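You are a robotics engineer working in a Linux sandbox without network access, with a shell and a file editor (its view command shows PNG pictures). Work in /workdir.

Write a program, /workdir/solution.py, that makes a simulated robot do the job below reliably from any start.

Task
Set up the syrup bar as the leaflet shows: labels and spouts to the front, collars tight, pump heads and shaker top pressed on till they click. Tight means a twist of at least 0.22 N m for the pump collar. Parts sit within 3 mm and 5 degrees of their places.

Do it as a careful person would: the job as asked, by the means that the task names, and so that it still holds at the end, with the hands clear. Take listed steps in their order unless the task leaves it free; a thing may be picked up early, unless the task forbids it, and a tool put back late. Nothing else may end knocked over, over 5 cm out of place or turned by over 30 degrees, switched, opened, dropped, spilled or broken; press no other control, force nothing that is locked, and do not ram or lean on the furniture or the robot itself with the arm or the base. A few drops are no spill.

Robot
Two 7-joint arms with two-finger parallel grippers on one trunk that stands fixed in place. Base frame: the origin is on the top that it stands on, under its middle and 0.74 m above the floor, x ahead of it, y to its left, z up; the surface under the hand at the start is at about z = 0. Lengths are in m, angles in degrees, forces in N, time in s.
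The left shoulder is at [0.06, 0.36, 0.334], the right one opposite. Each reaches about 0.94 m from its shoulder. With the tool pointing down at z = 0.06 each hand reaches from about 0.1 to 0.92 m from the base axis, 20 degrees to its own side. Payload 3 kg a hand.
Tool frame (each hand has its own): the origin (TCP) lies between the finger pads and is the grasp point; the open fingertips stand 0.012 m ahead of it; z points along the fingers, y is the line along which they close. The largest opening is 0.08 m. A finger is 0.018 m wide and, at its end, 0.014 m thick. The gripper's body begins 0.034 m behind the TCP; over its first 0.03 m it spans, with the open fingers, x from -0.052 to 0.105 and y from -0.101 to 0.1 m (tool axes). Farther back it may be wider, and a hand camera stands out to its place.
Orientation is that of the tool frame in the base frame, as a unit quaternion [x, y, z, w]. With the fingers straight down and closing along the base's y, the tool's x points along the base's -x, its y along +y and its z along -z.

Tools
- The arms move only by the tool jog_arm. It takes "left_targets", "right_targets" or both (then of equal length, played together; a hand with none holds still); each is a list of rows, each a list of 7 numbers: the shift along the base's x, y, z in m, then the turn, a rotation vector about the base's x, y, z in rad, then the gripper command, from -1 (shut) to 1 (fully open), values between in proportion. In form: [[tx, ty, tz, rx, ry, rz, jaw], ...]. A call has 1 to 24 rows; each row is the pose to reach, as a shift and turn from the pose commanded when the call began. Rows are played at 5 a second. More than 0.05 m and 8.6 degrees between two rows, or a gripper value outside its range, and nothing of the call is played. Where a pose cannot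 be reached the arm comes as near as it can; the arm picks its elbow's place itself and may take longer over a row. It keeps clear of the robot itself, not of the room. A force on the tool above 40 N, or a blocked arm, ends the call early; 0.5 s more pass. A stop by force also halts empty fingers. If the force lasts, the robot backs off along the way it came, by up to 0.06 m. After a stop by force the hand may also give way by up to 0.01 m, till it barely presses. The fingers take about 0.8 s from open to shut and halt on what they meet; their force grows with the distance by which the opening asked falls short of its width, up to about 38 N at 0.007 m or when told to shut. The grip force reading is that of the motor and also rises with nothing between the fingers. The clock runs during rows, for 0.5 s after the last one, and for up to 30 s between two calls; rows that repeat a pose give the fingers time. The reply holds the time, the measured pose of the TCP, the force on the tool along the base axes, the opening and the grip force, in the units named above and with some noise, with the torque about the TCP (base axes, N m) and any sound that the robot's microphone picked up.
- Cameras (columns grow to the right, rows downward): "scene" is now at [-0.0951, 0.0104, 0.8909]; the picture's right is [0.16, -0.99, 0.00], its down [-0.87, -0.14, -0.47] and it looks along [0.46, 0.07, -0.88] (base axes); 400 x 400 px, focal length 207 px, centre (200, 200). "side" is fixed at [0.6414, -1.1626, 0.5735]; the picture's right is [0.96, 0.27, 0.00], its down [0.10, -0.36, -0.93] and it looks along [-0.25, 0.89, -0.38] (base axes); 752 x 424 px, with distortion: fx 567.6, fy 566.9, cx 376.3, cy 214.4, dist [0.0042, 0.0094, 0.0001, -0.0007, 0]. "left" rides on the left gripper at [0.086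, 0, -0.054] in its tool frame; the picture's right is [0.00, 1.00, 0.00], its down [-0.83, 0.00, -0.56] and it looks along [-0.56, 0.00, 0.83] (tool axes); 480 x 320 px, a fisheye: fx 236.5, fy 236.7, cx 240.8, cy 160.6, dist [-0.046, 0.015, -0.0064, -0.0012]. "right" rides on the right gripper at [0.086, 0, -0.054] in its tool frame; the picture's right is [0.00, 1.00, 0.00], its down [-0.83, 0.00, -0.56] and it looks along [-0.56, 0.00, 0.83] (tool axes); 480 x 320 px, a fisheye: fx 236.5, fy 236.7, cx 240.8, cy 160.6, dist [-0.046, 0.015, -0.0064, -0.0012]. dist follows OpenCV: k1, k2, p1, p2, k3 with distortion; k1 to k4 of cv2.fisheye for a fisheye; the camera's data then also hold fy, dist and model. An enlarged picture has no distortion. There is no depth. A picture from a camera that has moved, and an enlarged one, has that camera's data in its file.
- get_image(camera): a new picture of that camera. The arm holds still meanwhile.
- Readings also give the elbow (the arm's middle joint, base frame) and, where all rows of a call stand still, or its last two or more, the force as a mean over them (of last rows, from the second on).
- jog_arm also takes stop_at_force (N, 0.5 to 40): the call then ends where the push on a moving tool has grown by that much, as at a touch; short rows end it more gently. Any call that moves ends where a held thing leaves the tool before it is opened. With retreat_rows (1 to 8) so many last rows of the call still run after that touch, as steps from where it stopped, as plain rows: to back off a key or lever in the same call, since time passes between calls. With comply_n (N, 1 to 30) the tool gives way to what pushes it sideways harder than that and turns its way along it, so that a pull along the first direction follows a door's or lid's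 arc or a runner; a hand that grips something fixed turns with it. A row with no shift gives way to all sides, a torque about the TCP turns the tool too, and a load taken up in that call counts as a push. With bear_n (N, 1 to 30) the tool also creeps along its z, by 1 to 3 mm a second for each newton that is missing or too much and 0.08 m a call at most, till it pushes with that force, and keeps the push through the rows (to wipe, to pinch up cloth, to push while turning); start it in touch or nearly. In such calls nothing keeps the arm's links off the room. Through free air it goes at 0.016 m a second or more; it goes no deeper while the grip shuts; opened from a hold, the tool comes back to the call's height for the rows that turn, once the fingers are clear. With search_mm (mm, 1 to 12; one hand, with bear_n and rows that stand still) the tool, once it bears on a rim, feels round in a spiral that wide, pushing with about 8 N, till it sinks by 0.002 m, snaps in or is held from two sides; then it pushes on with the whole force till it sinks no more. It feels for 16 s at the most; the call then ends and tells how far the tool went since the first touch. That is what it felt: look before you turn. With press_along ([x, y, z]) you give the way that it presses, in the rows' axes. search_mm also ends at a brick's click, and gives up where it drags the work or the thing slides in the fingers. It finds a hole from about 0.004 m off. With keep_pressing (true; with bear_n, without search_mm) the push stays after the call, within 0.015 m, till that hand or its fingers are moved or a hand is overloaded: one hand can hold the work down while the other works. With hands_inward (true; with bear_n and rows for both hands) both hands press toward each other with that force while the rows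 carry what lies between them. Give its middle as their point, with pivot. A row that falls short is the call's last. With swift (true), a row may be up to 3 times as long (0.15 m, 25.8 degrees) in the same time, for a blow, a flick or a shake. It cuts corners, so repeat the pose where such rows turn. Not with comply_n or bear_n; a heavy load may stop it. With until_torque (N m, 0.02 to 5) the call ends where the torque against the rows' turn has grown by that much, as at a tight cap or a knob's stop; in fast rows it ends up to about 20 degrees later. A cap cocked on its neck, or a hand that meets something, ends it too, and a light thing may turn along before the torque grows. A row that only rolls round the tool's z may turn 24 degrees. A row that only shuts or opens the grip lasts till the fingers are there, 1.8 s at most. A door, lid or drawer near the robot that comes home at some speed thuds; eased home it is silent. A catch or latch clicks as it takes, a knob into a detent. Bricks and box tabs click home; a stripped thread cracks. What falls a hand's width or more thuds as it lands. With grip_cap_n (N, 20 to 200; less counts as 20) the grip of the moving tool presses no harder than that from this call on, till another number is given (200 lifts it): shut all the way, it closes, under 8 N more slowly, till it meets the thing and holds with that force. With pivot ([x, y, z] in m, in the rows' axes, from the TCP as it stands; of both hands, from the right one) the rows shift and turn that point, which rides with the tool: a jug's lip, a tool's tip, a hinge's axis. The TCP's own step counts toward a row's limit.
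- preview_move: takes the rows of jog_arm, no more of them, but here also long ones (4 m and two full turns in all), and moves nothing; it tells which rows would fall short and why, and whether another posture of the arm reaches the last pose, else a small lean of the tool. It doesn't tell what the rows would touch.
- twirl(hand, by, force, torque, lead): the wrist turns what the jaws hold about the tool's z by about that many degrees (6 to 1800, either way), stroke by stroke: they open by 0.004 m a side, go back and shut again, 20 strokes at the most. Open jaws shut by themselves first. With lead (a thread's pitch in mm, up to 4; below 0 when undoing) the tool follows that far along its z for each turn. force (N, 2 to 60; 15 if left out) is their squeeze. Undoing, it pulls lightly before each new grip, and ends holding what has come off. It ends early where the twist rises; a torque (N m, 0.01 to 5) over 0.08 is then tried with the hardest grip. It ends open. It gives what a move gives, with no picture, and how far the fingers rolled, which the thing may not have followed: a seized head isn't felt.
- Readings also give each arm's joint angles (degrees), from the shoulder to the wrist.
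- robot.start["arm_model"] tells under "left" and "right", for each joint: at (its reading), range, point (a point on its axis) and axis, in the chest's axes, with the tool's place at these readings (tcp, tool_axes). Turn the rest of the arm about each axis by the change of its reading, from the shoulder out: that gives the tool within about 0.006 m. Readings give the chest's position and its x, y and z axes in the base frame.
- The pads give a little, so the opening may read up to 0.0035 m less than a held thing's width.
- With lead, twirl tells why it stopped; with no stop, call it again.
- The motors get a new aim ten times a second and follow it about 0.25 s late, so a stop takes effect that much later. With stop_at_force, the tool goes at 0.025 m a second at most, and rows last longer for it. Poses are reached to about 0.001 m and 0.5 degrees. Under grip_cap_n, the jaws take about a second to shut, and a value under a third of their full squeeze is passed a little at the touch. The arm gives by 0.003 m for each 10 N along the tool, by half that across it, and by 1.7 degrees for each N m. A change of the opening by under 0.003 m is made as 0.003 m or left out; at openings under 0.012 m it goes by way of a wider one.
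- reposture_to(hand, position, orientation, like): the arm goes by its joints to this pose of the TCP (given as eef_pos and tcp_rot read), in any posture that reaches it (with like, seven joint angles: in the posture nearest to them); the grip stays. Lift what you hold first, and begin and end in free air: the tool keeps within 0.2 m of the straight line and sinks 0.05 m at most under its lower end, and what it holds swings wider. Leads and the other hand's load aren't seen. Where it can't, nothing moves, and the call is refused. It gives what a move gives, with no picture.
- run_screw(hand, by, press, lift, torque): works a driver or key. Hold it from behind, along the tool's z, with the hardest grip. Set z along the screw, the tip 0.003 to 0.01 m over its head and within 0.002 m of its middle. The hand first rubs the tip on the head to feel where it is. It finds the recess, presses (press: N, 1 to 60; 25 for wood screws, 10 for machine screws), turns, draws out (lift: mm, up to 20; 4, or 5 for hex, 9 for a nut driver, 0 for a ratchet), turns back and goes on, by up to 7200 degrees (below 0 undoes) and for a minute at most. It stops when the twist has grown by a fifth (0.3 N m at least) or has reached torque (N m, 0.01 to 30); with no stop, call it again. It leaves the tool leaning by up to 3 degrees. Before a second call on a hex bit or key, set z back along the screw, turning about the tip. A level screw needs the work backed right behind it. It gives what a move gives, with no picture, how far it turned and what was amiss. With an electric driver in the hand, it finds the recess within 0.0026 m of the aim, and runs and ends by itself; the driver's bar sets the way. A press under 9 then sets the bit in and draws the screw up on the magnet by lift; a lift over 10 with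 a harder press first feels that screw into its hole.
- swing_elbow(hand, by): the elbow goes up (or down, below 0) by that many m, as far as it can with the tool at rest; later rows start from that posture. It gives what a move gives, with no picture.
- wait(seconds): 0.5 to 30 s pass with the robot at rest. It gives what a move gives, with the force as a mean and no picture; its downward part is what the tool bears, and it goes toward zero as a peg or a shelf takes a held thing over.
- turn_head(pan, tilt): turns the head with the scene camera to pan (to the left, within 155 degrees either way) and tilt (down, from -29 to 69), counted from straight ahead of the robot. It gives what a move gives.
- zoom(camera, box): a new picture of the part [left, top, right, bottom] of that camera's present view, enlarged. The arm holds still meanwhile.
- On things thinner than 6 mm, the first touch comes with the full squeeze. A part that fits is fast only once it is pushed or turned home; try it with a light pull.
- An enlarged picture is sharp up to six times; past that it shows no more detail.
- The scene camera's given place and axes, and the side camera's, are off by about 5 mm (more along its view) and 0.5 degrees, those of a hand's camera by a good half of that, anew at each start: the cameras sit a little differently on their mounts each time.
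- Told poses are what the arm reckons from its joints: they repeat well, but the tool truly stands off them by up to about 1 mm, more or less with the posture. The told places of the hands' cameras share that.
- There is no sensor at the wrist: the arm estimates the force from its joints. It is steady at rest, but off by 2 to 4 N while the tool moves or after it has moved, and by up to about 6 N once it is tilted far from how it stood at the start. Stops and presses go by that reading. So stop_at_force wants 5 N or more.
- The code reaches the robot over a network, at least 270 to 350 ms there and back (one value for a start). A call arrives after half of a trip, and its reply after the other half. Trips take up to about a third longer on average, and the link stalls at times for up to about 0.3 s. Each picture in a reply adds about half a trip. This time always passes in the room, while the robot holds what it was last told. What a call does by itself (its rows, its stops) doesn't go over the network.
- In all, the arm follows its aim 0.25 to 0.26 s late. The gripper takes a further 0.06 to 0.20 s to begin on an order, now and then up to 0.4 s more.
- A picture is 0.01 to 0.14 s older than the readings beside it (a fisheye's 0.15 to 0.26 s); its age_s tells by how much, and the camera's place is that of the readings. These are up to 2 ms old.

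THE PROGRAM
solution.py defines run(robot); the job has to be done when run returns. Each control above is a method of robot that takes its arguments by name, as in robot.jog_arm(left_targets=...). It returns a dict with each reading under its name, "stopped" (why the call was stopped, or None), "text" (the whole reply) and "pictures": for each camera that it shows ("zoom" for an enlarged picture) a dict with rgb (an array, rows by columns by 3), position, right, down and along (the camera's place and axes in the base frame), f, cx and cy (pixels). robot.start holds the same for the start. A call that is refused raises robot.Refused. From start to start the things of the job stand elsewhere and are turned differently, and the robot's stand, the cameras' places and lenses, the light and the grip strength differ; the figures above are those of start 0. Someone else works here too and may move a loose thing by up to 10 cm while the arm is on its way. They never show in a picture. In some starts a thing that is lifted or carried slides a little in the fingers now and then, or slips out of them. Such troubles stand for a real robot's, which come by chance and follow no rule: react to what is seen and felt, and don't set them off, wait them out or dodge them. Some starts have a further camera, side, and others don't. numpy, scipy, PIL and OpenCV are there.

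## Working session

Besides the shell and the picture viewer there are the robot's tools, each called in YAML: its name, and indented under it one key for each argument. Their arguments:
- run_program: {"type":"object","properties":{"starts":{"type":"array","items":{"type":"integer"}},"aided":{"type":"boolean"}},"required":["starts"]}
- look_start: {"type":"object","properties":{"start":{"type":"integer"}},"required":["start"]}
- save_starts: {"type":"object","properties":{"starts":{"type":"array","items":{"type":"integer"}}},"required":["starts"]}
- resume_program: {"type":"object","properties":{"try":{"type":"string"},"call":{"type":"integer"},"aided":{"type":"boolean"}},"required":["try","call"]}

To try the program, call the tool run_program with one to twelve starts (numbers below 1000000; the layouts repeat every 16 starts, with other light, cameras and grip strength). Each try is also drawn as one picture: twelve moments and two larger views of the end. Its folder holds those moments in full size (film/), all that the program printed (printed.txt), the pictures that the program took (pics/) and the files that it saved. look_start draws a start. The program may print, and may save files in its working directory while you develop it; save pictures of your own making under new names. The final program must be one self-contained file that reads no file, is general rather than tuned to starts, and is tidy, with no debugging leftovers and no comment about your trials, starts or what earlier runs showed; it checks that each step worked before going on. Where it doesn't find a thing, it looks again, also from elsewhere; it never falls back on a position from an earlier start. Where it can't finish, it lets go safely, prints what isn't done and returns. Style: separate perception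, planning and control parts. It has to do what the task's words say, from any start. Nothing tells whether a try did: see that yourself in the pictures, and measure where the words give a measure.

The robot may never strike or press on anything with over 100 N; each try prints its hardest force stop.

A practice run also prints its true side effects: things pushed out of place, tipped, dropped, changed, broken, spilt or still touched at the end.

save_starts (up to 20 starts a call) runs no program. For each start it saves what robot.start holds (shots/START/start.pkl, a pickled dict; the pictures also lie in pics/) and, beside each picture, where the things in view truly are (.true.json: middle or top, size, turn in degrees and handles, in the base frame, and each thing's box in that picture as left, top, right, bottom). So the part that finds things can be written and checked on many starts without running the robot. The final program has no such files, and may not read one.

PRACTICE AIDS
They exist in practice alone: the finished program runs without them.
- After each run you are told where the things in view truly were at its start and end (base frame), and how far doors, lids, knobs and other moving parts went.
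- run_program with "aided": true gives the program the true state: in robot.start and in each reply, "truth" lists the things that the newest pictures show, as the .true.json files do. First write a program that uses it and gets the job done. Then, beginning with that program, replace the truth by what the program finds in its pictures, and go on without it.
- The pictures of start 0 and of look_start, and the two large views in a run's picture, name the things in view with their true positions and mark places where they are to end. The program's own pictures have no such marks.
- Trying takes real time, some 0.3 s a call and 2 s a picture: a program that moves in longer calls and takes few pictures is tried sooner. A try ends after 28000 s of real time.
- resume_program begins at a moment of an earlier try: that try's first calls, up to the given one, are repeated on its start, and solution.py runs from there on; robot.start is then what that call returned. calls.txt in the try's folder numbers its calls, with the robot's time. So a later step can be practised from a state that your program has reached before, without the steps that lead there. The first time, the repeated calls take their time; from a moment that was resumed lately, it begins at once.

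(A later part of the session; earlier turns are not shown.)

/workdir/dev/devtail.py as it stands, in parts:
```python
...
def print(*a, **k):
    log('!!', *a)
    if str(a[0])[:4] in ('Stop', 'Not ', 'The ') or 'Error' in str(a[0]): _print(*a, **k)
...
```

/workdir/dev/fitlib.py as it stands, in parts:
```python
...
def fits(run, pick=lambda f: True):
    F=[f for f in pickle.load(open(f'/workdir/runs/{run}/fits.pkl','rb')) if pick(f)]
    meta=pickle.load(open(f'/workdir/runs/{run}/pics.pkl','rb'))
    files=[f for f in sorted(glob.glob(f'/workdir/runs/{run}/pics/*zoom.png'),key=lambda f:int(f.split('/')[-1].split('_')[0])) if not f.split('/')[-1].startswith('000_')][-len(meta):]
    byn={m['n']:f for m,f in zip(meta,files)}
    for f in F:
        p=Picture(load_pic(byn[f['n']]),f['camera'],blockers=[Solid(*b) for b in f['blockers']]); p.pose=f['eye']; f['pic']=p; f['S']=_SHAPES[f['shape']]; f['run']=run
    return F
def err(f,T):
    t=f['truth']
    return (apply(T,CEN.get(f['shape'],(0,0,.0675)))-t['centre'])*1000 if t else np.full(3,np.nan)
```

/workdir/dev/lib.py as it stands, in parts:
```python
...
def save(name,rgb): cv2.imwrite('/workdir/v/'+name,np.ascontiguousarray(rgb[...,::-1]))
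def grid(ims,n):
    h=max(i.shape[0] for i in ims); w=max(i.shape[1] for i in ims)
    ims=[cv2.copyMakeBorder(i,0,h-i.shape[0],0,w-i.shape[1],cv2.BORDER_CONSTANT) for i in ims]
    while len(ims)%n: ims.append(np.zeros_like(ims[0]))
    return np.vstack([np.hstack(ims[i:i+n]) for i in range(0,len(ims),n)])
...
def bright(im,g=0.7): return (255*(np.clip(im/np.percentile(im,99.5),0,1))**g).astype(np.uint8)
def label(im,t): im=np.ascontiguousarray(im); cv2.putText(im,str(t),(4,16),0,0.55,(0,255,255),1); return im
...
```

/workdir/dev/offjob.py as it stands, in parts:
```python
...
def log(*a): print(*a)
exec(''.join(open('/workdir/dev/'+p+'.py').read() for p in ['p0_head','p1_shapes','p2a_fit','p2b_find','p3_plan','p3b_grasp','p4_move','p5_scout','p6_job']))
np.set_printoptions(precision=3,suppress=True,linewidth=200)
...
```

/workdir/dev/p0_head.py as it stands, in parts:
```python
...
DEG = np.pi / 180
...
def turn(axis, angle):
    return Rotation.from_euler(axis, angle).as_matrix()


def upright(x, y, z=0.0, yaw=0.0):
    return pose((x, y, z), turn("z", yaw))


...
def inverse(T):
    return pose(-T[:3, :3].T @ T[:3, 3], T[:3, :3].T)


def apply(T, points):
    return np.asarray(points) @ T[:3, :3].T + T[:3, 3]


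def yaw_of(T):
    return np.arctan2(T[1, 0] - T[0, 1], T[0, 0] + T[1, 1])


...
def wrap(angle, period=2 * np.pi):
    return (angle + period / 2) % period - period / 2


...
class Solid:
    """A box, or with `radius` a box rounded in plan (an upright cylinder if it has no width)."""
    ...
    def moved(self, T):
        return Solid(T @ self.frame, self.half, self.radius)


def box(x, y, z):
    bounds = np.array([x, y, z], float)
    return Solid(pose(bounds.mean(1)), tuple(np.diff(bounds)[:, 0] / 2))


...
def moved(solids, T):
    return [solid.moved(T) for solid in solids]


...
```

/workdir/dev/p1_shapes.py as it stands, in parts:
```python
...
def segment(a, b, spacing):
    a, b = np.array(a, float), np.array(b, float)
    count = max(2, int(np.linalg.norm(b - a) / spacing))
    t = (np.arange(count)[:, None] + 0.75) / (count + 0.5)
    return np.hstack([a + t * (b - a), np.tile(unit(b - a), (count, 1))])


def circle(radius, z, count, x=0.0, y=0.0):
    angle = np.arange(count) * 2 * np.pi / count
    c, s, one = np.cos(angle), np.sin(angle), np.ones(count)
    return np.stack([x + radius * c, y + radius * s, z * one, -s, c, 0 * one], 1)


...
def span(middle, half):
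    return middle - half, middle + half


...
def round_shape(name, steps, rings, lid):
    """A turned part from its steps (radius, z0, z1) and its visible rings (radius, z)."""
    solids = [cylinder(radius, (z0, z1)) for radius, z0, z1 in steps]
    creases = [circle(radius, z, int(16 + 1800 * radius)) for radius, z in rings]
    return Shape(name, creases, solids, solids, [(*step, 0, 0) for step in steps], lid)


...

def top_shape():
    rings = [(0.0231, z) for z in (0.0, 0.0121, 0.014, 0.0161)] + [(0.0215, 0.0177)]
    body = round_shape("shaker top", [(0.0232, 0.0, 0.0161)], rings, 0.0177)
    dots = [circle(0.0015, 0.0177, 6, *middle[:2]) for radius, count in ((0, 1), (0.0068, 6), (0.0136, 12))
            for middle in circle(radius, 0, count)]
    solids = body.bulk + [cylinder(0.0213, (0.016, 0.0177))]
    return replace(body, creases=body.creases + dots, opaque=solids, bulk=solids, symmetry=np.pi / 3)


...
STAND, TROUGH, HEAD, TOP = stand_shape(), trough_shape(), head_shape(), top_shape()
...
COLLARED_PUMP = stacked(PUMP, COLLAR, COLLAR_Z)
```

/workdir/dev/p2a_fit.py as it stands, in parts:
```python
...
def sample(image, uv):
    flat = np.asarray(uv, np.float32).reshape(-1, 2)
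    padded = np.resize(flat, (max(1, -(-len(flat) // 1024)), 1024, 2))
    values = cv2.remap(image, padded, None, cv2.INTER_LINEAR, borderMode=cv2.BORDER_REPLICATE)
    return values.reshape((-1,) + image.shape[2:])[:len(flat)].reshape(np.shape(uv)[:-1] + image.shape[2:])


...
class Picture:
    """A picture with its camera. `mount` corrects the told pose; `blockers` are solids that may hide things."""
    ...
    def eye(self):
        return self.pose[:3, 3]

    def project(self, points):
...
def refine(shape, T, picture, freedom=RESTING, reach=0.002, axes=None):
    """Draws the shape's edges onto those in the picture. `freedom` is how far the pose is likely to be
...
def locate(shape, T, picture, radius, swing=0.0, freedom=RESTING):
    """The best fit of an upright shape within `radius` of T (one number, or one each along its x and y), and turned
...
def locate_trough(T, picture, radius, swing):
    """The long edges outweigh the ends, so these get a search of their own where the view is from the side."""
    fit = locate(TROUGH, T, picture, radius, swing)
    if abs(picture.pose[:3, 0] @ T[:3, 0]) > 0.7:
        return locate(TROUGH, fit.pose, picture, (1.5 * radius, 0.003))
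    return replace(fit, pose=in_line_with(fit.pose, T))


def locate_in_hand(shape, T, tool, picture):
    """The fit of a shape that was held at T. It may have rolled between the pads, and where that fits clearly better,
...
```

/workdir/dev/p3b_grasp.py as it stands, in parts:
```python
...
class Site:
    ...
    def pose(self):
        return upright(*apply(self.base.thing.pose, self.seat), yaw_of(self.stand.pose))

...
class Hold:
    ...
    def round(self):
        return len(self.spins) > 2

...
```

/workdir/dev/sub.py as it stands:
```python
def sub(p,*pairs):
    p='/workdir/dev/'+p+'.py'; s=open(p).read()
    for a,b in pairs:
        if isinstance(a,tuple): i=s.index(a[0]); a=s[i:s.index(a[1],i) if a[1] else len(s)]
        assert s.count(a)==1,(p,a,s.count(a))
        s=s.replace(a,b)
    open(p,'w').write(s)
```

```bash
cd /workdir; cat dev/ov.py; cat dev/fitlib.py; cat dev/p2a_fit.py
```

```text
# ov.py RUN:n[:kind] ... overlays of logged fits (green = fit, red = before)
exec(open('/workdir/dev/fitlib.py').read())
ims=[]
for a in sys.argv[1:]:
    run,n,*k=a.split(':')
    f=fits(run,lambda f:f['n']==int(n) and (not k or f['kind']==k[0]))[0]; p=f['pic']; S=f['S']
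    if f.get('looks'): S=COLLARED_PUMP
    uv=Outline(S,f['fit'],p,True).uv; lo,hi=uv.min(0),uv.max(0); c=(lo+hi)/2; r=max((hi-lo).max()*.62,60); k=250/r
    M=np.array([[k,0,250-k*c[0]],[0,k,250-k*c[1]]]); im=cv2.warpAffine(bright(p.rgb),M,(500,500),flags=cv2.INTER_CUBIC)
    for T,col in ((f['T'],(255,0,0)),(f['fit'],(0,255,0))):
        for u in Outline(S,T,p).uv: cv2.circle(im,tuple(((u*k+M[:,2])*4).astype(int)),3,col,-1,shift=2)
    ims.append(label(im,a[4:]+' %.2f'%f['support']))
save('a.png',grid(ims,3))
exec(open('/workdir/dev/offjob.py').read())
sys.path.insert(0,'/workdir/dev'); from lib import *
_src=open('/workdir/dev/off.py').read(); exec(_src[_src.index('def overlay'):])
CEN = {'stand': (0, 0, .022), 'drip trough': (0, 0, .01), 'pump': (0, 0, .078), 'pump collar': (0, 0, .0085), 'pump head': (0, -.0205, .0105), 'sprinkle shaker': (0, 0, .034), 'shaker top': (0, 0, .008)}
def fits(run, pick=lambda f: True):
    F=[f for f in pickle.load(open(f'/workdir/runs/{run}/fits.pkl','rb')) if pick(f)]
    meta=pickle.load(open(f'/workdir/runs/{run}/pics.pkl','rb'))
    files=[f for f in sorted(glob.glob(f'/workdir/runs/{run}/pics/*zoom.png'),key=lambda f:int(f.split('/')[-1].split('_')[0])) if not f.split('/')[-1].startswith('000_')][-len(meta):]
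    byn={m['n']:f for m,f in zip(meta,files)}
    for f in F:
        p=Picture(load_pic(byn[f['n']]),f['camera'],blockers=[Solid(*b) for b in f['blockers']]); p.pose=f['eye']; f['pic']=p; f['S']=_SHAPES[f['shape']]; f['run']=run
    return F
def err(f,T):
    t=f['truth']
    return (apply(T,CEN.get(f['shape'],(0,0,.0675)))-t['centre'])*1000 if t else np.full(3,np.nan)


# ======================================================================================================
# Perception, part 1: pictures, and poses measured from the edges in them
# ======================================================================================================

CAMERA_ON_TOOL = pose((0.086, 0, -0.054), np.array([[0, -0.8272, -0.5619], [1, 0, 0], [0, -0.5619, 0.8272]]))
RESTING = np.array([0.02, 0.02, 0.0002, 0.001, 0.001, 0.5])
UNCALIBRATED = np.array([0.02, 0.02, 0.004, 0.005, 0.005, 0.5])
HELD_FIRM = np.array([0.001, 0.001, 0.0004, 0.007, 0.007, 0.03])
HELD_LOOSELY = np.array([0.002, 0.001, 0.003, 0.01, 0.06, 0.1])


def twist(values):
    return pose(values[:3], Rotation.from_rotvec(values[3:]).as_matrix())


def sample(image, uv):
    flat = np.asarray(uv, np.float32).reshape(-1, 2)
    padded = np.resize(flat, (max(1, -(-len(flat) // 1024)), 1024, 2))
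    values = cv2.remap(image, padded, None, cv2.INTER_LINEAR, borderMode=cv2.BORDER_REPLICATE)
    return values.reshape((-1,) + image.shape[2:])[:len(flat)].reshape(np.shape(uv)[:-1] + image.shape[2:])


def hidden(points, eye, solids, slack=0.0003):
    """Which points have one of the solids between them and the eye."""
    result = np.zeros(len(points), bool)
    if not len(solids):
        return result
    centres = np.array([solid.frame[:3, 3] for solid in solids]) - eye
    sizes = np.linalg.norm([np.add(solid.half, (solid.radius, 0, 0)) for solid in solids], axis=1)
    grazed = (centres ** 2).sum(1)[:, None] - (centres @ unit(points - eye).T) ** 2 < sizes[:, None] ** 2
    for k in np.flatnonzero(grazed.any(1)):
        solid, back, chosen = solids[k], inverse(solids[k].frame), grazed[k] & ~result
        start = apply(back, points[chosen])
        ray = apply(back, eye) - start + 1e-9
        half = np.array(solid.half) + [solid.radius, solid.radius, 0] - slack
        a, b = (-half - start) / ray, (half - start) / ray
        enter, leave = np.minimum(a, b).max(1), np.maximum(a, b).min(1)
        if solid.radius:
            square = (ray[:, :2] ** 2).sum(1)
            middle = -(start[:, :2] * ray[:, :2]).sum(1) / square
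            reach = middle ** 2 - ((start[:, :2] ** 2).sum(1) - half[0] ** 2) / square
            enter = np.maximum(enter, middle - np.sqrt(np.maximum(reach, 0)))
            leave = np.minimum(leave, middle + np.sqrt(np.maximum(reach, 0)))
        result[chosen] = np.maximum(enter, 0) < np.minimum(leave, 1)
    return result


@dataclass
class Tones:
    """The smoothed logarithm of a picture's colours, with the size of its slope's noise."""
    image: np.ndarray
    noise: float
    blur: float

    @cached_property
    def edges(self):
        """For each pixel, twice the direction across an edge, as a vector that is as long as the edge is clear."""
        gx, gy = (cv2.Sobel(self.image, cv2.CV_32F, *order, scale=1 / 8) for order in ((1, 0), (0, 1)))
        xx, yy, xy = (np.einsum("ijk,ijk->ij", a, b) for a, b in ((gx, gx), (gy, gy), (gx, gy)))
        window = 2 * int(self.blur + 0.5) + 1
        scale = cv2.dilate(xx + yy, np.ones((window, window))) + (2.5 * self.noise) ** 2
        return np.dstack([(xx - yy) / scale, 2 * xy / scale]).astype(np.float32)


class Picture:
    """A picture with its camera. `mount` corrects the told pose; `blockers` are solids that may hide things."""

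    def __init__(self, data, camera, mount=np.eye(4), blockers=()):
        self.rgb, self.camera, self.blockers = data["rgb"], camera, list(blockers)
        axes = Rotation.from_matrix(np.column_stack([data["right"], data["down"], data["along"]])).as_matrix()
        self.told = pose(data["position"], axes)
        self.pose = self.told @ mount
        self.focal = np.array([data["f"], data.get("fy", data["f"])])
        self.centre = np.array([data["cx"], data["cy"]]) - (0.5 if camera == "scene" else 0.0)
        self.fisheye = data["dist"] if data.get("model") == "fisheye" else None
        self.size = np.array(self.rgb.shape[1::-1])
        self.logarithm = np.log(self.rgb + np.float32(0.15 * np.percentile(self.rgb[::4, ::4], 75) + 2))
        self._tones = {}

    @property
    def eye(self):
        return self.pose[:3, 3]

    def project(self, points):
        local = (points - self.eye) @ self.pose[:3, :3]
        if self.fisheye is None:
            return local[..., :2] / np.maximum(local[..., 2:], 1e-4) * self.focal + self.centre
        radius = np.linalg.norm(local[..., :2], axis=-1, keepdims=True) + 1e-12
        angle = np.minimum(np.arctan2(radius, local[..., 2:]), 1.4)
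        bent = angle * np.polyval(np.r_[self.fisheye[::-1], 1], angle ** 2)
        return local[..., :2] / radius * bent * self.focal + self.centre

    def shows(self, uv, border=3):
        u, v = np.moveaxis(uv, -1, 0)
        inside = (u > border) & (v > border) & (u < self.size[0] - 1 - border) & (v < self.size[1] - 1 - border)
        return inside if self.fisheye is None else inside & (np.linalg.norm(uv - self.centre, axis=-1) < 0.48 * self.size[0])

    def grain(self, point):
        """The size of a pixel at this point."""
        return np.linalg.norm(point - self.eye) / self.focal[0]

    def tones(self, blur):
        blur = 2 ** (round(2 * np.log2(max(blur, 0.7))) / 2)
        if blur not in self._tones:
            image = cv2.GaussianBlur(self.logarithm, (0, 0), blur)
            noise = np.median(np.linalg.norm(np.diff(image[::5], axis=1), axis=-1)) + 0.004 / blur
            self._tones[blur] = Tones(image, noise, blur)
        return self._tones[blur]


class Outline:
    """The edge points of a shape at pose T that a picture shows, or with `whole` all that face its camera."""

    def __init__(self, shape, T, picture, whole=False):
        eye = apply(inverse(T), picture.eye)
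        rows = np.vstack(shape.edges(eye))
        keep = ~hidden(rows[:, :3], eye, shape.opaque) & (np.abs((unit(rows[:, :3] - eye) * rows[:, 3:]).sum(1)) < 0.96)
        if not whole:
            points = apply(T, rows[keep, :3])
            keep[keep] = picture.shows(picture.project(points)) & ~hidden(points, picture.eye, picture.blockers)
        self.picture, self.index, self.local = picture, np.flatnonzero(keep), rows[keep]
        self.place(T)

    def place(self, T):
        self.points = apply(T, self.local[:, :3])
        self.uv = self.picture.project(self.points)
        self.along = unit(self.picture.project(self.points + 1e-5 * self.local[:, 3:] @ T[:3, :3].T) - self.uv)
        self.across = self.along[:, ::-1] * [1, -1]

    def match(self, reach):
        """For each point: how far off the likeliest edge within `reach` lies, how sure that is, and
        the direction in space in which that distance is counted."""
        picture = self.picture
        slopes = np.stack([((picture.project(self.points + 1e-5 * axis) - self.uv) * self.across).sum(1) / 1e-5
                           for axis in np.eye(3)], 1)
        scale = np.linalg.norm(slopes, axis=1)
        pixels = max(reach * np.median(scale), 1.3)
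        blur = max(pixels / 5, 0.8)
        tones = picture.tones(blur)
        steps = np.arange(-pixels - 1.5 * blur, pixels + 1.6 * blur, blur / 2)
        steps -= steps.mean()
        strip = (self.uv[:, None, None] + steps[:, None, None] * self.across[:, None, None]
                 + blur * np.array([-3, -1, 1, 3])[:, None] * self.along[:, None, None])
        slope = np.gradient(sample(tones.image, strip), blur / 2, axis=1)
        strength = np.linalg.norm(slope.mean(2), axis=-1)
        ragged = slope.var(2).sum(-1)[:, 1:-1]
        before, here, after = strength[:, :-2], strength[:, 1:-1], strength[:, 2:]
        offsets = steps[1:-1] + blur / 4 * np.clip((after - before) / np.maximum(2 * here - before - after, 1e-9), -1, 1)
        clear = np.where((here > before) & (here >= after), here ** 2 / (here ** 2 + (1.5 * tones.noise) ** 2 + 2 * ragged), 0)
        merit = clear * (here / strength.max(1, keepdims=True).clip(1e-9)) ** 0.7 * np.exp(-(offsets / pixels) ** 2)
        best = (np.arange(len(merit)), merit.argmax(1))
        sure = clear[best] * np.clip(1 - (offsets[best] / pixels) ** 2, 0, 1) ** 2
        return offsets[best] / scale, sure, slopes / scale[:, None]


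@dataclass
class Fit:
    """A pose with its evidence: the shape's edge points that are in view, the directions across which they were
    looked for in the picture, and how surely each was found there."""
    pose: np.ndarray
    local: np.ndarray = field(default_factory=lambda: np.zeros((0, 3)))
    across: np.ndarray = field(default_factory=lambda: np.zeros((0, 3)))
    sure: np.ndarray = field(default_factory=lambda: np.zeros(0))

    @property
    def support(self):
        return self.sure.sum() / (len(self.sure) + 4)

    def support_against(self, rival):
        """The support from those edges alone that the rival has elsewhere."""
        gaps = ((apply(rival.pose, self.local) - apply(self.pose, self.local)) * self.across).sum(1)
        weights = np.clip(np.abs(gaps) / 0.001 - 0.3, 0, 1)
        return weights @ self.sure / (weights.sum() + 10)

    def lead_over(self, rival):
        return self.support_against(rival) - rival.support_against(self)


def levers(points, directions, frame):
    """How a distance along each direction grows with a twist of the points in `frame`."""
    return np.hstack([directions @ frame[:3, :3], np.cross(points - frame[:3, 3], directions) @ frame[:3, :3]])


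def refine(shape, T, picture, freedom=RESTING, reach=0.002, axes=None):
    """Draws the shape's edges onto those in the picture. `freedom` is how far the pose is likely to be
    from T, as shifts and turns in the frame `axes`."""
    axes = T if axes is None else axes
    fit, state = Fit(T), np.zeros(6)
    finest = max(0.0004, 1.3 * picture.grain(T[:3, 3]))
    for window in np.r_[np.geomspace(max(reach, finest), finest, 6), finest, finest]:
        outline = Outline(shape, fit.pose, picture)
        if len(outline.points) < 6:
            break
        offsets, sure, directions = outline.match(window)
        J = levers(outline.points, directions, shifted(axes, axes[:3, :3] @ state[:3]))
        weight = sure * min(1, 100 / len(sure)) / (0.6 * window) ** 2
        state = state + np.linalg.solve(np.diag(freedom ** -2.0) + J.T @ (J * weight[:, None]), J.T @ (weight * offsets) - state / freedom ** 2)
        fit = Fit(axes @ twist(state) @ inverse(axes) @ T, outline.local[:, :3], directions, sure)
    return fit


def search(shape, guesses, shifts, picture, step, keep=3):
    """The poses among all guesses, each moved by all shifts, whose edges lie best on the picture's."""
    edges = picture.tones(0.7 * step / picture.grain(guesses[0][:3, 3])).edges
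    scores = np.zeros((len(guesses), len(shifts)))
    for k, T in enumerate(guesses):
        outline = Outline(shape, T, picture)
        every = len(outline.points) // 120 + 1
        points, (nx, ny) = outline.points[::every], outline.across[::every].T
        uv = picture.project(points + shifts[:, None])
        seen = picture.shows(uv)
        agreement = np.einsum("spk,kp->sp", sample(edges, uv), [nx * nx - ny * ny, 2 * nx * ny])
        scores[k] = (agreement * seen).sum(1) / (seen.sum(1) + 10)
    found = []
    for _ in range(keep):
        k, i = np.unravel_index(scores.argmax(), scores.shape)
        found.append(shifted(guesses[k], shifts[i]))
        near = [j for j, T in enumerate(guesses) if np.linalg.norm(rotation_between(T, guesses[k])) < 15 * DEG]
        scores[np.ix_(near, np.linalg.norm(shifts - shifts[i], axis=1) < 2.5 * step)] = -1
    return found


def grid_of(step, *spans):
    """Shifts within an ellipse whose half axes are the given vectors."""
    counts = [max(1, int(round(np.linalg.norm(v) / step))) for v in spans]
    t = np.stack(np.meshgrid(*[np.linspace(-1, 1, 2 * n + 1) for n in counts]), -1).reshape(-1, len(spans))
    return t[np.linalg.norm(t, axis=1) < 1.1] @ np.array(spans)


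def locate(shape, T, picture, radius, swing=0.0, freedom=RESTING):
    """The best fit of an upright shape within `radius` of T (one number, or one each along its x and y), and turned
    by up to `swing` from it."""
    radii = np.broadcast_to(radius, 2)
    step = max(radii.min() / 14, 0.0007, 0.8 * picture.grain(T[:3, 3]))
    swing = min(swing, shape.symmetry / 2)
    count = int(np.ceil(swing * shape.radius / (2 * step)))
    guesses = [T @ upright(0, 0, 0, yaw) for yaw in np.linspace(-swing, swing, 2 * count + 1) * (count > 0)]
    if freedom[2] > 0.002:
        guesses = [shifted(G, depth * picture.pose[:3, 2]) for G in guesses for depth in freedom[2] * np.linspace(-2, 2, 7)]
    starts = search(shape, guesses, grid_of(step, *(T[:3, :2] * radii).T), picture, step)
    return max((refine(shape, start, picture, freedom, 2 * step) for start in starts), key=lambda fit: fit.support)


def in_line_with(T, before):
    """The pose T, shifted along its x to where it was before. A view along the trough does not tell that shift well."""
    return T @ pose(((inverse(T) @ before)[0, 3], 0, 0))


def locate_trough(T, picture, radius, swing):
    """The long edges outweigh the ends, so these get a search of their own where the view is from the side."""
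    fit = locate(TROUGH, T, picture, radius, swing)
    if abs(picture.pose[:3, 0] @ T[:3, 0]) > 0.7:
        return locate(TROUGH, fit.pose, picture, (1.5 * radius, 0.003))
    return replace(fit, pose=in_line_with(fit.pose, T))


def locate_in_hand(shape, T, tool, picture):
    """The fit of a shape that was held at T. It may have rolled between the pads, and where that fits clearly better,
    it is taken to have slid along them or swung between them."""
    rolls = {HEAD: 18, **{flask: 9 for flask in FLASKS}}.get(shape, 0)
    rolled = [T @ upright(0, 0, 0, yaw * DEG) for yaw in range(-rolls, rolls + 1, 2)]
    starts = [T] + search(shape, rolled, grid_of(0.0007, 0.0014 * tool[:3, 0], 0.0014 * tool[:3, 1]), picture, 0.0007, 1)
    firm = max((refine(shape, start, picture, HELD_FIRM, 0.0012, tool) for start in starts), key=lambda fit: fit.support)
    pitches = np.linspace(-1, 1, 2 * int(np.linalg.norm(T[:3, 3] - tool[:3, 3]) / 0.015 + shape.radius / 0.02) + 3) * 9 * DEG
    guesses = [tool @ pose(rotation=turn("y", pitch)) @ inverse(tool) @ G for pitch in pitches for G in [firm.pose] + rolled[::2] * (rolls > 0)]
    down = unit(np.cross(np.cross(UP, tool[:3, 1]), tool[:3, 1]))
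    shifts = grid_of(0.0008, 0.003 * np.cross(down, tool[:3, 1]), 0.013 * down) + 0.007 * down
    starts = [firm.pose] + search(shape, guesses, shifts, picture, 0.0008, 5)
    fits = [refine(shape, start, picture, HELD_LOOSELY, 0.0015, tool) for start in starts]
    slid = max(fits, key=lambda fit: fit.support)
    fit = slid if slid.lead_over(firm) > 0.2 and slid.support > firm.support + 0.04 else firm
    return replace(fit, pose=in_line_with(fit.pose, T)) if shape is TROUGH else fit


def calibrate(shape, pictures, seen_at, known=None):
    """Fits a resting shape's pose, unless it is `known`, together with the error of the camera's mount, starting
    from where each picture by itself shows it. Returns the pose and the mount."""
    spread = np.r_[RESTING if known is None else [0.0003] * 6, [0.003] * 3, [0.006] * 3]
    state = np.zeros(12)
    T = upright(*seen_at[0][:2, 3], 0, yaw_of(seen_at[0])) if known is None else known
    in_camera = [inverse(picture.pose) @ seen for picture, seen in zip(pictures, seen_at)]
    for round_, window in enumerate((0.001, 0.001, 0.001, 0.001, 0.001, 0.0008, 0.0008)):
        normal, pull = np.diag(spread ** -2.0), -state / spread ** 2
        for picture, seen in zip(pictures, in_camera):
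            picture.pose = picture.told @ twist(state[6:])
            joint = T @ twist(state[:6])
            outline = Outline(shape, picture.pose @ seen if round_ < 4 else joint, picture)
            offsets, sure, directions = outline.match(window)
            offsets = offsets + ((outline.points - apply(joint, outline.local[:, :3])) * directions).sum(1)
            J = np.hstack([levers(outline.points, directions, joint), -levers(outline.points, directions, picture.pose)])
            weight = sure * min(1, 30 / len(sure)) / 0.0007 ** 2 / (1 + (round_ > 1) * (offsets / 0.001) ** 2)
            normal, pull = normal + J.T @ (J * weight[:, None]), pull + J.T @ (weight * offsets)
        state = state + np.linalg.solve(normal, pull)
    return T @ twist(state[:6]), twist(state[6:])
```

```bash
cd /workdir; export OMP_NUM_THREADS=1 OPENBLAS_NUM_THREADS=1; python3 dev/ov.py 028_start120:412 028_start120:422:hand 028_start120:429 028_start120:433 028_start120:441 028_start120:479
```

```text
(no output)
```

View /workdir/v/a.png

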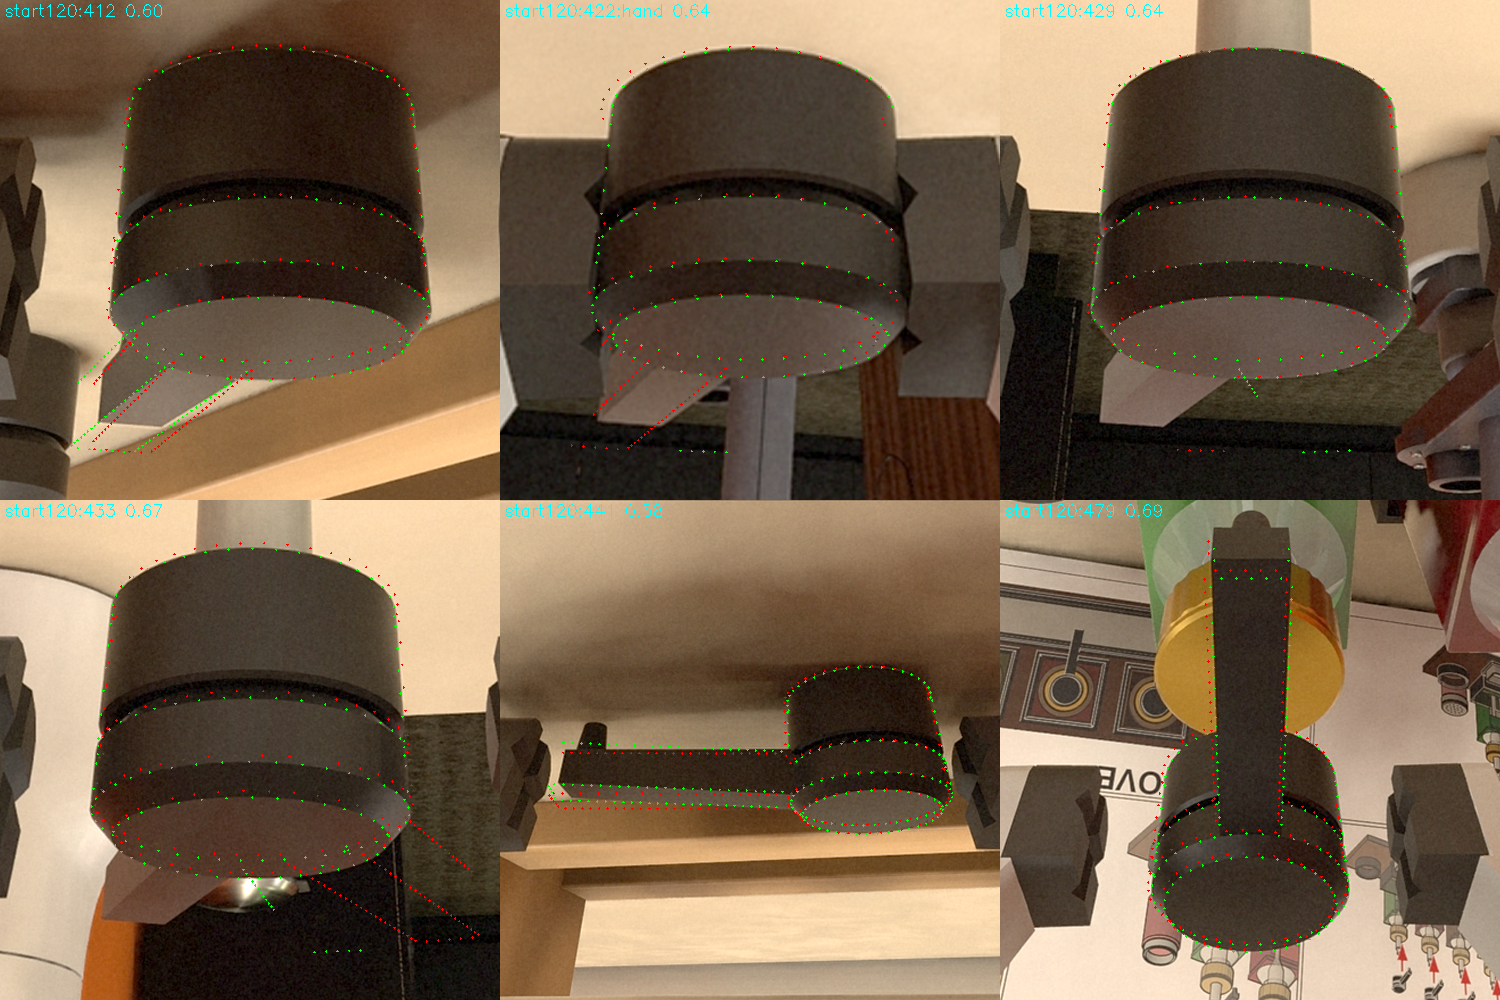

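```bash
cd /workdir; export OMP_NUM_THREADS=1 OPENBLAS_NUM_THREADS=1; cat > t41.py <<'E'
exec(open('/workdir/dev/fitlib.py').read())
import pickle
runs=[r.split('/')[-1] for r in sorted(glob.glob('/workdir/runs/02[78]_*'))]
out=[]
for run in runs:
    try: F=fits(run,lambda f:f['shape']=='pump head' and f['truth'])
    except Exception as e: print(run,e); continue
    for f in F:
        t=f['truth']; eye=apply(inverse(upright(*f['fit'][:3,3],t['yaw']*DEG)),f['eye'][:3,3])
        f['az']=np.degrees(np.arctan2(eye[0],-eye[1])); f['el']=np.degrees(np.arctan2(eye[2],np.hypot(*eye[:2]))); f['d']=np.linalg.norm(eye)
        f['dyaw']=np.degrees(wrap(yaw_of(f['fit'])-t['yaw']*DEG))
        f['pic']._tones={}
        out.append(f)
print(len(out), out[0]['truth'])
for lo,hi in ((0,30),(30,70),(70,110),(110,150),(150,181)):
    for kind in ('rest','hand'):
        e=np.array([f['dyaw'] for f in out if lo<=abs(f['az'])<hi and f['kind']==kind])
        if len(e): print(lo,hi,kind,len(e),'rms %.1f'%np.sqrt((e**2).mean()),'max %.1f'%np.abs(e).max(), '>3:',(np.abs(e)>3).sum())
pickle.dump([{k:v for k,v in f.items() if k not in('pic','S')}|dict(rgb=f['pic'].rgb,focal=f['pic'].focal,centre=f['pic'].centre) for f in out],open('/workdir/v/heads.pkl','wb'))
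E
python3 t41.py
```

```text
124 {'name': 'pump head', 'centre': [0.333, -0.298, 0.011], 'size': [0.028, 0.069, 0.021], 'yaw': 4.0, 'tilt': 0, 'foot_top_z': [0.0, 0.021]}
0 30 rest 30 rms 0.4 max 1.6 >3: 0
0 30 hand 10 rms 0.5 max 1.3 >3: 0
30 70 rest 8 rms 1.4 max 2.8 >3: 0
30 70 hand 3 rms 1.4 max 2.1 >3: 0
70 110 rest 4 rms 8.0 max 12.3 >3: 3
70 110 hand 2 rms 16.7 max 21.8 >3: 2
110 150 rest 10 rms 5.5 max 16.5 >3: 2
110 150 hand 3 rms 1.5 max 1.8 >3: 0
150 181 rest 41 rms 20.7 max 106.5 >3: 8
150 181 hand 13 rms 5.4 max 16.3 >3: 2
```

```bash
cd /workdir; export OMP_NUM_THREADS=1 OPENBLAS_NUM_THREADS=1; cat > t42.py <<'E'
exec(open('/workdir/dev/fitlib.py').read())
H=pickle.load(open('/workdir/v/heads.pkl','rb'))
def pic(f):
    p=Picture(dict(rgb=f['rgb'],right=[1,0,0],down=[0,1,0],along=[0,0,1],position=[0,0,0],f=f['focal'][0],fy=f['focal'][1],cx=f['centre'][0],cy=f['centre'][1]),f['camera'],blockers=[Solid(*b) for b in f['blockers']]); p.pose=f['eye']; return p
if __name__=='__main__':
  sel=[f for f in H if 45<abs(f['az'])<135 and f['kind']=='rest']
  ims=[]
  for f in sel[:8]:
    p=pic(f); T=upright(*f['fit'][:3,3],f['truth']['yaw']*DEG)
    side=np.sign(f['az'])
    ys=np.arange(0.02,-0.062,-0.0001); zs=np.arange(0.026,-0.002,-0.0001)
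    P=np.stack(np.broadcast_arrays(side*0.004,ys[None,:],zs[:,None]),-1)
    im=sample(bright(p.rgb),p.project(apply(T,P.reshape(-1,3))).reshape(P.shape[:2]+(2,))).copy()
    for y in np.arange(-0.06,0.02,0.005):
        for z in np.arange(0,0.026,0.002): cv2.circle(im,(int((0.02-y)*1e4),int((0.026-z)*1e4)),1,(0,255,0) if round(z*1000)%10 else (255,0,0),-1)
    ims.append(label(im,'%s %d az%.0f el%.0f d%.0f'%(f['run'][4:],f['n'],f['az'],f['el'],f['d']*1000)))
  save('a.png',grid(ims,2))
E
python3 t42.py
```

```text
(no output)
```

View /workdir/v/a.png

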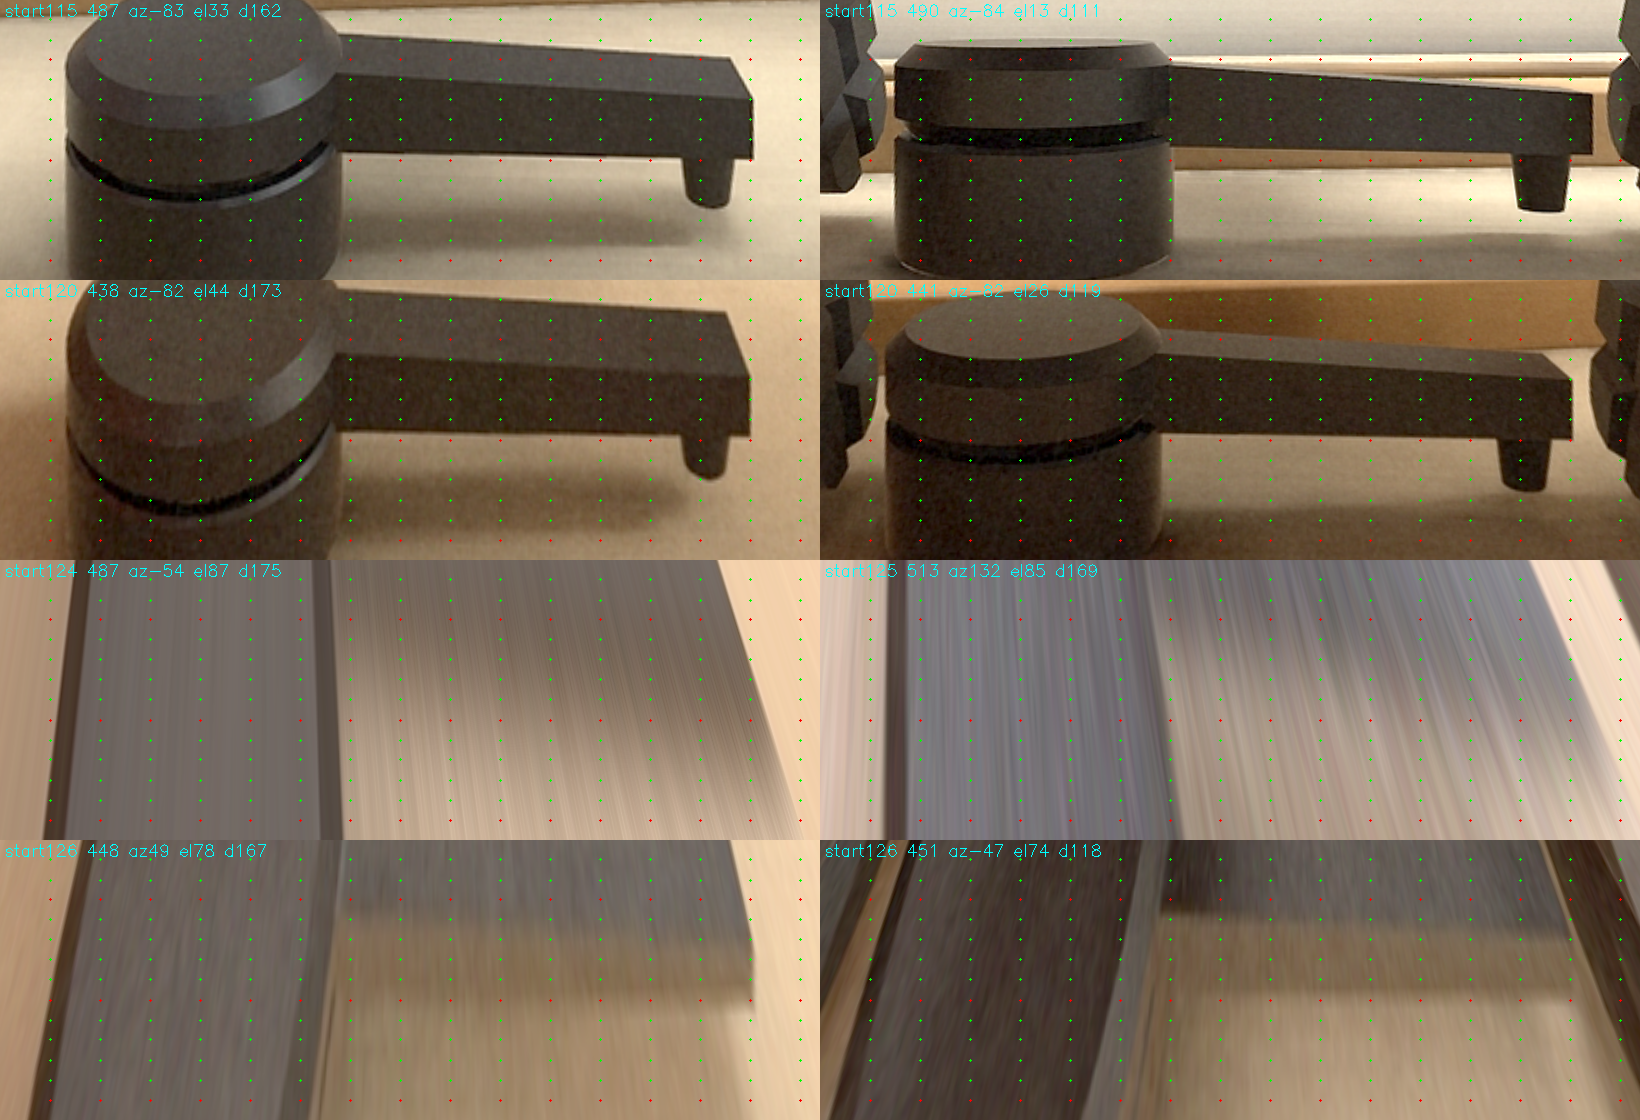

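```bash
cd /workdir; export OMP_NUM_THREADS=1 OPENBLAS_NUM_THREADS=1; cat > t43.py <<'E'
import sys
src=open('/workdir/t42.py').read(); exec(src[:src.index("if __name__")])
def make(P):
    t0,t1,b0,b1,w0,w1,L,r1,z1,r2,z2,z3,R=[P[k]/1000 for k in 't0 t1 b0 b1 w0 w1 L r1 z1 r2 z2 z3 R'.split()]
    body = round_shape("pump head", [(R, 0, z1)], [(r1, z1), (r2, z2), (R, z3), (R, 0.0)], 0.02)
    spout = [segment((s*w0, -0.014, a), (s*w1, -L, b), 0.0015) for s in (-1,1) for a,b in ((t0,t1),(b0,b1))]
    tip = [segment((-w1, -L, z), (w1, -L, z), 0.0015) for z in (t1,b1)]+[segment((s*w1,-L,b1),(s*w1,-L,t1),0.0015) for s in (-1,1)]
    slope=np.arctan2(t0-t1,L-0.014)
    solids = body.bulk + [box(span(0, w1), (-L, -0.01), (max(b0,b1), t1)), box(span(0,w1),(0.0003,L-0.01),(-0.004,0)).moved(pose((0,-L,t1),turn('x',slope)))]
    return replace(body, creases=body.creases + spout + tip, opaque=solids, bulk=solids, symmetry=2 * np.pi)
sel=[f for f in H if abs(f['dyaw'])<30 and f['support']>0.4][::2]
for f in sel: f['p']=pic(f); f['T0']=f['fit']@upright(0,0,0,-f['dyaw']*DEG)
def score(P):
    S=make(P); v=[]
    for f in sel:
        fit=refine(S,f['T0'],f['p'],np.array([.002,.002,.001,.003,.003,.01]),0.0008); v.append(fit.support)
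    return np.mean(v)
P=dict(t0=19,t1=16.3,b0=11,b1=10.5,w0=4,w1=4,L=55,r1=14,z1=18.8,r2=12,z2=20.9,z3=13.6,R=14)
if __name__=='__main__':
  best=score(P); print(best)
  for step in (.4,.2):
    for k in P:
        for s in (step,-step):
            better=False
            while True:
                Q=dict(P); Q[k]+=s; v=score(Q)
                if v>best+.0005: P,best,better=Q,v,True
                else: break
            if better: break
    print(step,best,{k:round(v,2) for k,v in P.items()},flush=True)
E
time python3 t43.py
```

```text
0.7357533981412264
0.4 0.7408667291275487 {'t0': 19, 't1': 16.3, 'b0': 11, 'b1': 10.5, 'w0': 4, 'w1': 4, 'L': 55.4, 'r1': 14, 'z1': 18.8, 'r2': 12, 'z2': 20.9, 'z3': 13.6, 'R': 14}
0.2 0.7429655899759934 {'t0': 19.2, 't1': 16.3, 'b0': 11, 'b1': 10.3, 'w0': 4, 'w1': 4, 'L': 55.4, 'r1': 14, 'z1': 18.8, 'r2': 12, 'z2': 20.9, 'z3': 13.8, 'R': 14}
real	3m34.297s
user	2m54.236s
sys	0m0.601s
```

```bash
cd /workdir; export OMP_NUM_THREADS=1 OPENBLAS_NUM_THREADS=1; cp -r dev dev_bak5; python3 - <<'E'
exec(open('/workdir/dev/sub.py').read())
sub('p1_shapes',(('    body = round_shape("pump head"','def top_shape'),'''    body = round_shape("pump head", [(0.014, 0, 0.0188)], [(0.014, 0.0188), (0.012, 0.0209), (0.014, 0.0137), (0.014, 0.0)], 0.02)
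    sides, tip, heights = span(0, 0.004), -0.0552, ((0.0192, 0.0163), (0.011, 0.0104))
    spout = [segment((x, -0.014, root), (x, tip, end), 0.0015) for x in sides for root, end in heights]
    spout += [segment((sides[0], tip, z), (sides[1], tip, z), 0.0015) for _, z in heights]
    spout += [segment((x, tip, 0.0104), (x, tip, 0.0163), 0.0015) for x in sides]
    solids = body.bulk + [box(sides, (tip, -0.01), (0.011, 0.0163)),
                          box(sides, (0.0003, 0.045), (-0.004, 0)).moved(pose((0, tip, 0.0163), turn("x", 4 * DEG)))]
    return replace(body, creases=body.creases + spout, opaque=solids, bulk=body.bulk + [box(sides, (tip, -0.01), (0.0105, 0.019))],
                   symmetry=2 * np.pi)


'''))
E
sed -n '/def head_shape/,/^def top_shape/p' dev/p1_shapes.py; cat dev/sub.py; cat dev/offjob.py
cat > dev/regress.py <<'E'
# regress.py SHAPE-substring RUNGLOB : refit logged pictures, list errors
exec(open('/workdir/dev/fitlib.py').read())
import collections
key,pat=sys.argv[1],sys.argv[2]
stats=collections.defaultdict(list)
for run in sorted(r.split('/')[-1] for r in glob.glob('/workdir/runs/'+pat)):
    try: F=fits(run,lambda f:any(k in f['shape'] for k in key.split(',')) and f['truth'])
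    except Exception as e: continue
    for f in F:
        S=COLLARED_PUMP if f.get('looks') else f['S']; p=f['pic']
        if f['kind']=='hand': fit=locate_in_hand(S,f['T'],f['tool'],p)
        elif S is TROUGH: fit=locate_trough(f['T'],p,*f['args'])
        else: fit=locate(S,f['T'],p,*f['args'])
        dy=lambda T:np.degrees(wrap(yaw_of(T)-f['truth']['yaw']*DEG,S.symmetry or 1e-6))
        e,e0=err(f,fit.pose),err(f,f['fit'])
        name=f['shape'].split()[-1]
        stats[name,f['kind']].append((np.linalg.norm(e),abs(dy(fit.pose)),np.linalg.norm(e0),abs(dy(f['fit'])),fit.support,f['support']))
        if abs(dy(fit.pose))>3 and S is not TOP or np.linalg.norm(e)>2.6 and np.linalg.norm(e)>np.linalg.norm(e0)+.4: print(run[4:],f['n'],f['kind'],f['shape'],'err',e.round(1),'yaw %.1f'%dy(fit.pose),'sup %.2f'%fit.support,'| old',e0.round(1),'%.1f'%dy(f['fit']),'| prior %.1f'%dy(f['T']))
        p._tones={}
for k,v in stats.items():
    v=np.array(v); print(k,len(v),'median',np.median(v,0).round(2),'p90',np.percentile(v,90,axis=0).round(2))
E
time python3 dev/regress.py head '02[78]_*'
```

```text
def head_shape():
    body = round_shape("pump head", [(0.014, 0, 0.0188)], [(0.014, 0.0188), (0.012, 0.0209), (0.014, 0.0137), (0.014, 0.0)], 0.02)
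    sides, tip, heights = span(0, 0.004), -0.0552, ((0.0192, 0.0163), (0.011, 0.0104))
    spout = [segment((x, -0.014, root), (x, tip, end), 0.0015) for x in sides for root, end in heights]
    spout += [segment((sides[0], tip, z), (sides[1], tip, z), 0.0015) for _, z in heights]
    spout += [segment((x, tip, 0.0104), (x, tip, 0.0163), 0.0015) for x in sides]
    solids = body.bulk + [box(sides, (tip, -0.01), (0.011, 0.0163)),
                          box(sides, (0.0003, 0.045), (-0.004, 0)).moved(pose((0, tip, 0.0163), turn("x", 4 * DEG)))]
    return replace(body, creases=body.creases + spout, opaque=solids, bulk=body.bulk + [box(sides, (tip, -0.01), (0.0105, 0.019))],
                   symmetry=2 * np.pi)


def top_shape():
def sub(p,*pairs):
    p='/workdir/dev/'+p+'.py'; s=open(p).read()
    for a,b in pairs:
        if isinstance(a,tuple): i=s.index(a[0]); a=s[i:s.index(a[1],i) if a[1] else len(s)]
        assert s.count(a)==1,(p,a,s.count(a))
        s=s.replace(a,b)
    open(p,'w').write(s)
# offline job from a checkpoint
import pickle,time,sys
def log(*a): print(*a)
exec(''.join(open('/workdir/dev/'+p+'.py').read() for p in ['p0_head','p1_shapes','p2a_fit','p2b_find','p3_plan','p3b_grasp','p4_move','p5_scout','p6_job']))
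np.set_printoptions(precision=3,suppress=True,linewidth=200)
_SHAPES = {s.name: s for s in [STAND, TROUGH, HEAD, TOP, RACK, LEAFLET, PUMP, COLLAR, SHAKER] + FLASKS}
def restore(path):
    d = pickle.load(open(path, 'rb'))
    class R: start=d['start']
    job = Job(R); job.body.readings = dict(d['last']); job.body.jaws = d['jaws']; job.body.aims = d['aims']; job.room.area = d['area']; job.scout.cameras.mounts = d['mounts']; job.scout.unseen = d['unseen']
    for t in d['things']:
        job.room.things.append(Thing(_SHAPES[t['shape']], t['pose'])); vars(job.room.things[-1]).update({k: v for k, v in t.items() if k != 'shape'})
    th = job.room.things; job.sites = leaflet_steps(job.room.all(STAND)[0])
    for t in th: t.carrier = None if t.carrier is None else th[t.carrier]
    k = len(th) - d['lost']; job.room.things, job.room.lost = th[:k], th[k:]
    for s, i in zip(job.sites, d['sites']): s.thing = None if i is None else th[i]
    job.mover.loads.update({h: l and Load(th[l[0]], Hold(**l[1]), l[2]) for h, l in d['loads'].items()})
    return job
def setq(job,hand,q):
    b=job.body; a=b.arms[hand]; T=a.tool(q)
    b.readings={**b.readings,hand+'_joint angles':a.to_readings(q),hand+'_eef_pos':T[:3,3],hand+'_tcp_rot':Rotation.from_matrix(T[:3,:3]).as_quat()}
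    b.aims[hand]=T
start115 514 rest pump head err [ 4.2  3.6 -0.4] yaw -15.6 sup 0.52 | old [ 4.2  3.6 -0.5] -15.5 | prior -22.1
start115 517 rest pump head err [ 4.4  3.8 -0.3] yaw -16.2 sup 0.58 | old [ 4.2  3.7 -0.3] -15.6 | prior -15.5
start118 540 rest pump head err [-4.2 15.4 -0.3] yaw -46.3 sup 0.41 | old [-2.3 19.7 -0.3] -59.5 | prior -36.1
start118 544 rest pump head err [-6.1 29.3 -0.5] yaw -106.1 sup 0.31 | old [-6.  29.3 -0.5] -106.5 | prior -93.5
start120 433 rest pump head err [ -2.6 -10.6  -0.1] yaw 28.2 sup 0.73 | old [ -2.8 -10.1  -0.1] 26.9 | prior 41.4
('head', 'rest') 93 median [1.11 0.3  1.24 0.54 0.74 0.7 ] p90 [2.22 1.03 2.61 7.63 0.84 0.8 ]
('head', 'hand') 31 median [1.3  0.32 1.43 0.77 0.67 0.64] p90 [1.9  1.36 2.6  9.14 0.78 0.76]
real	1m11.690s
user	0m57.915s
sys	0m0.388s
```

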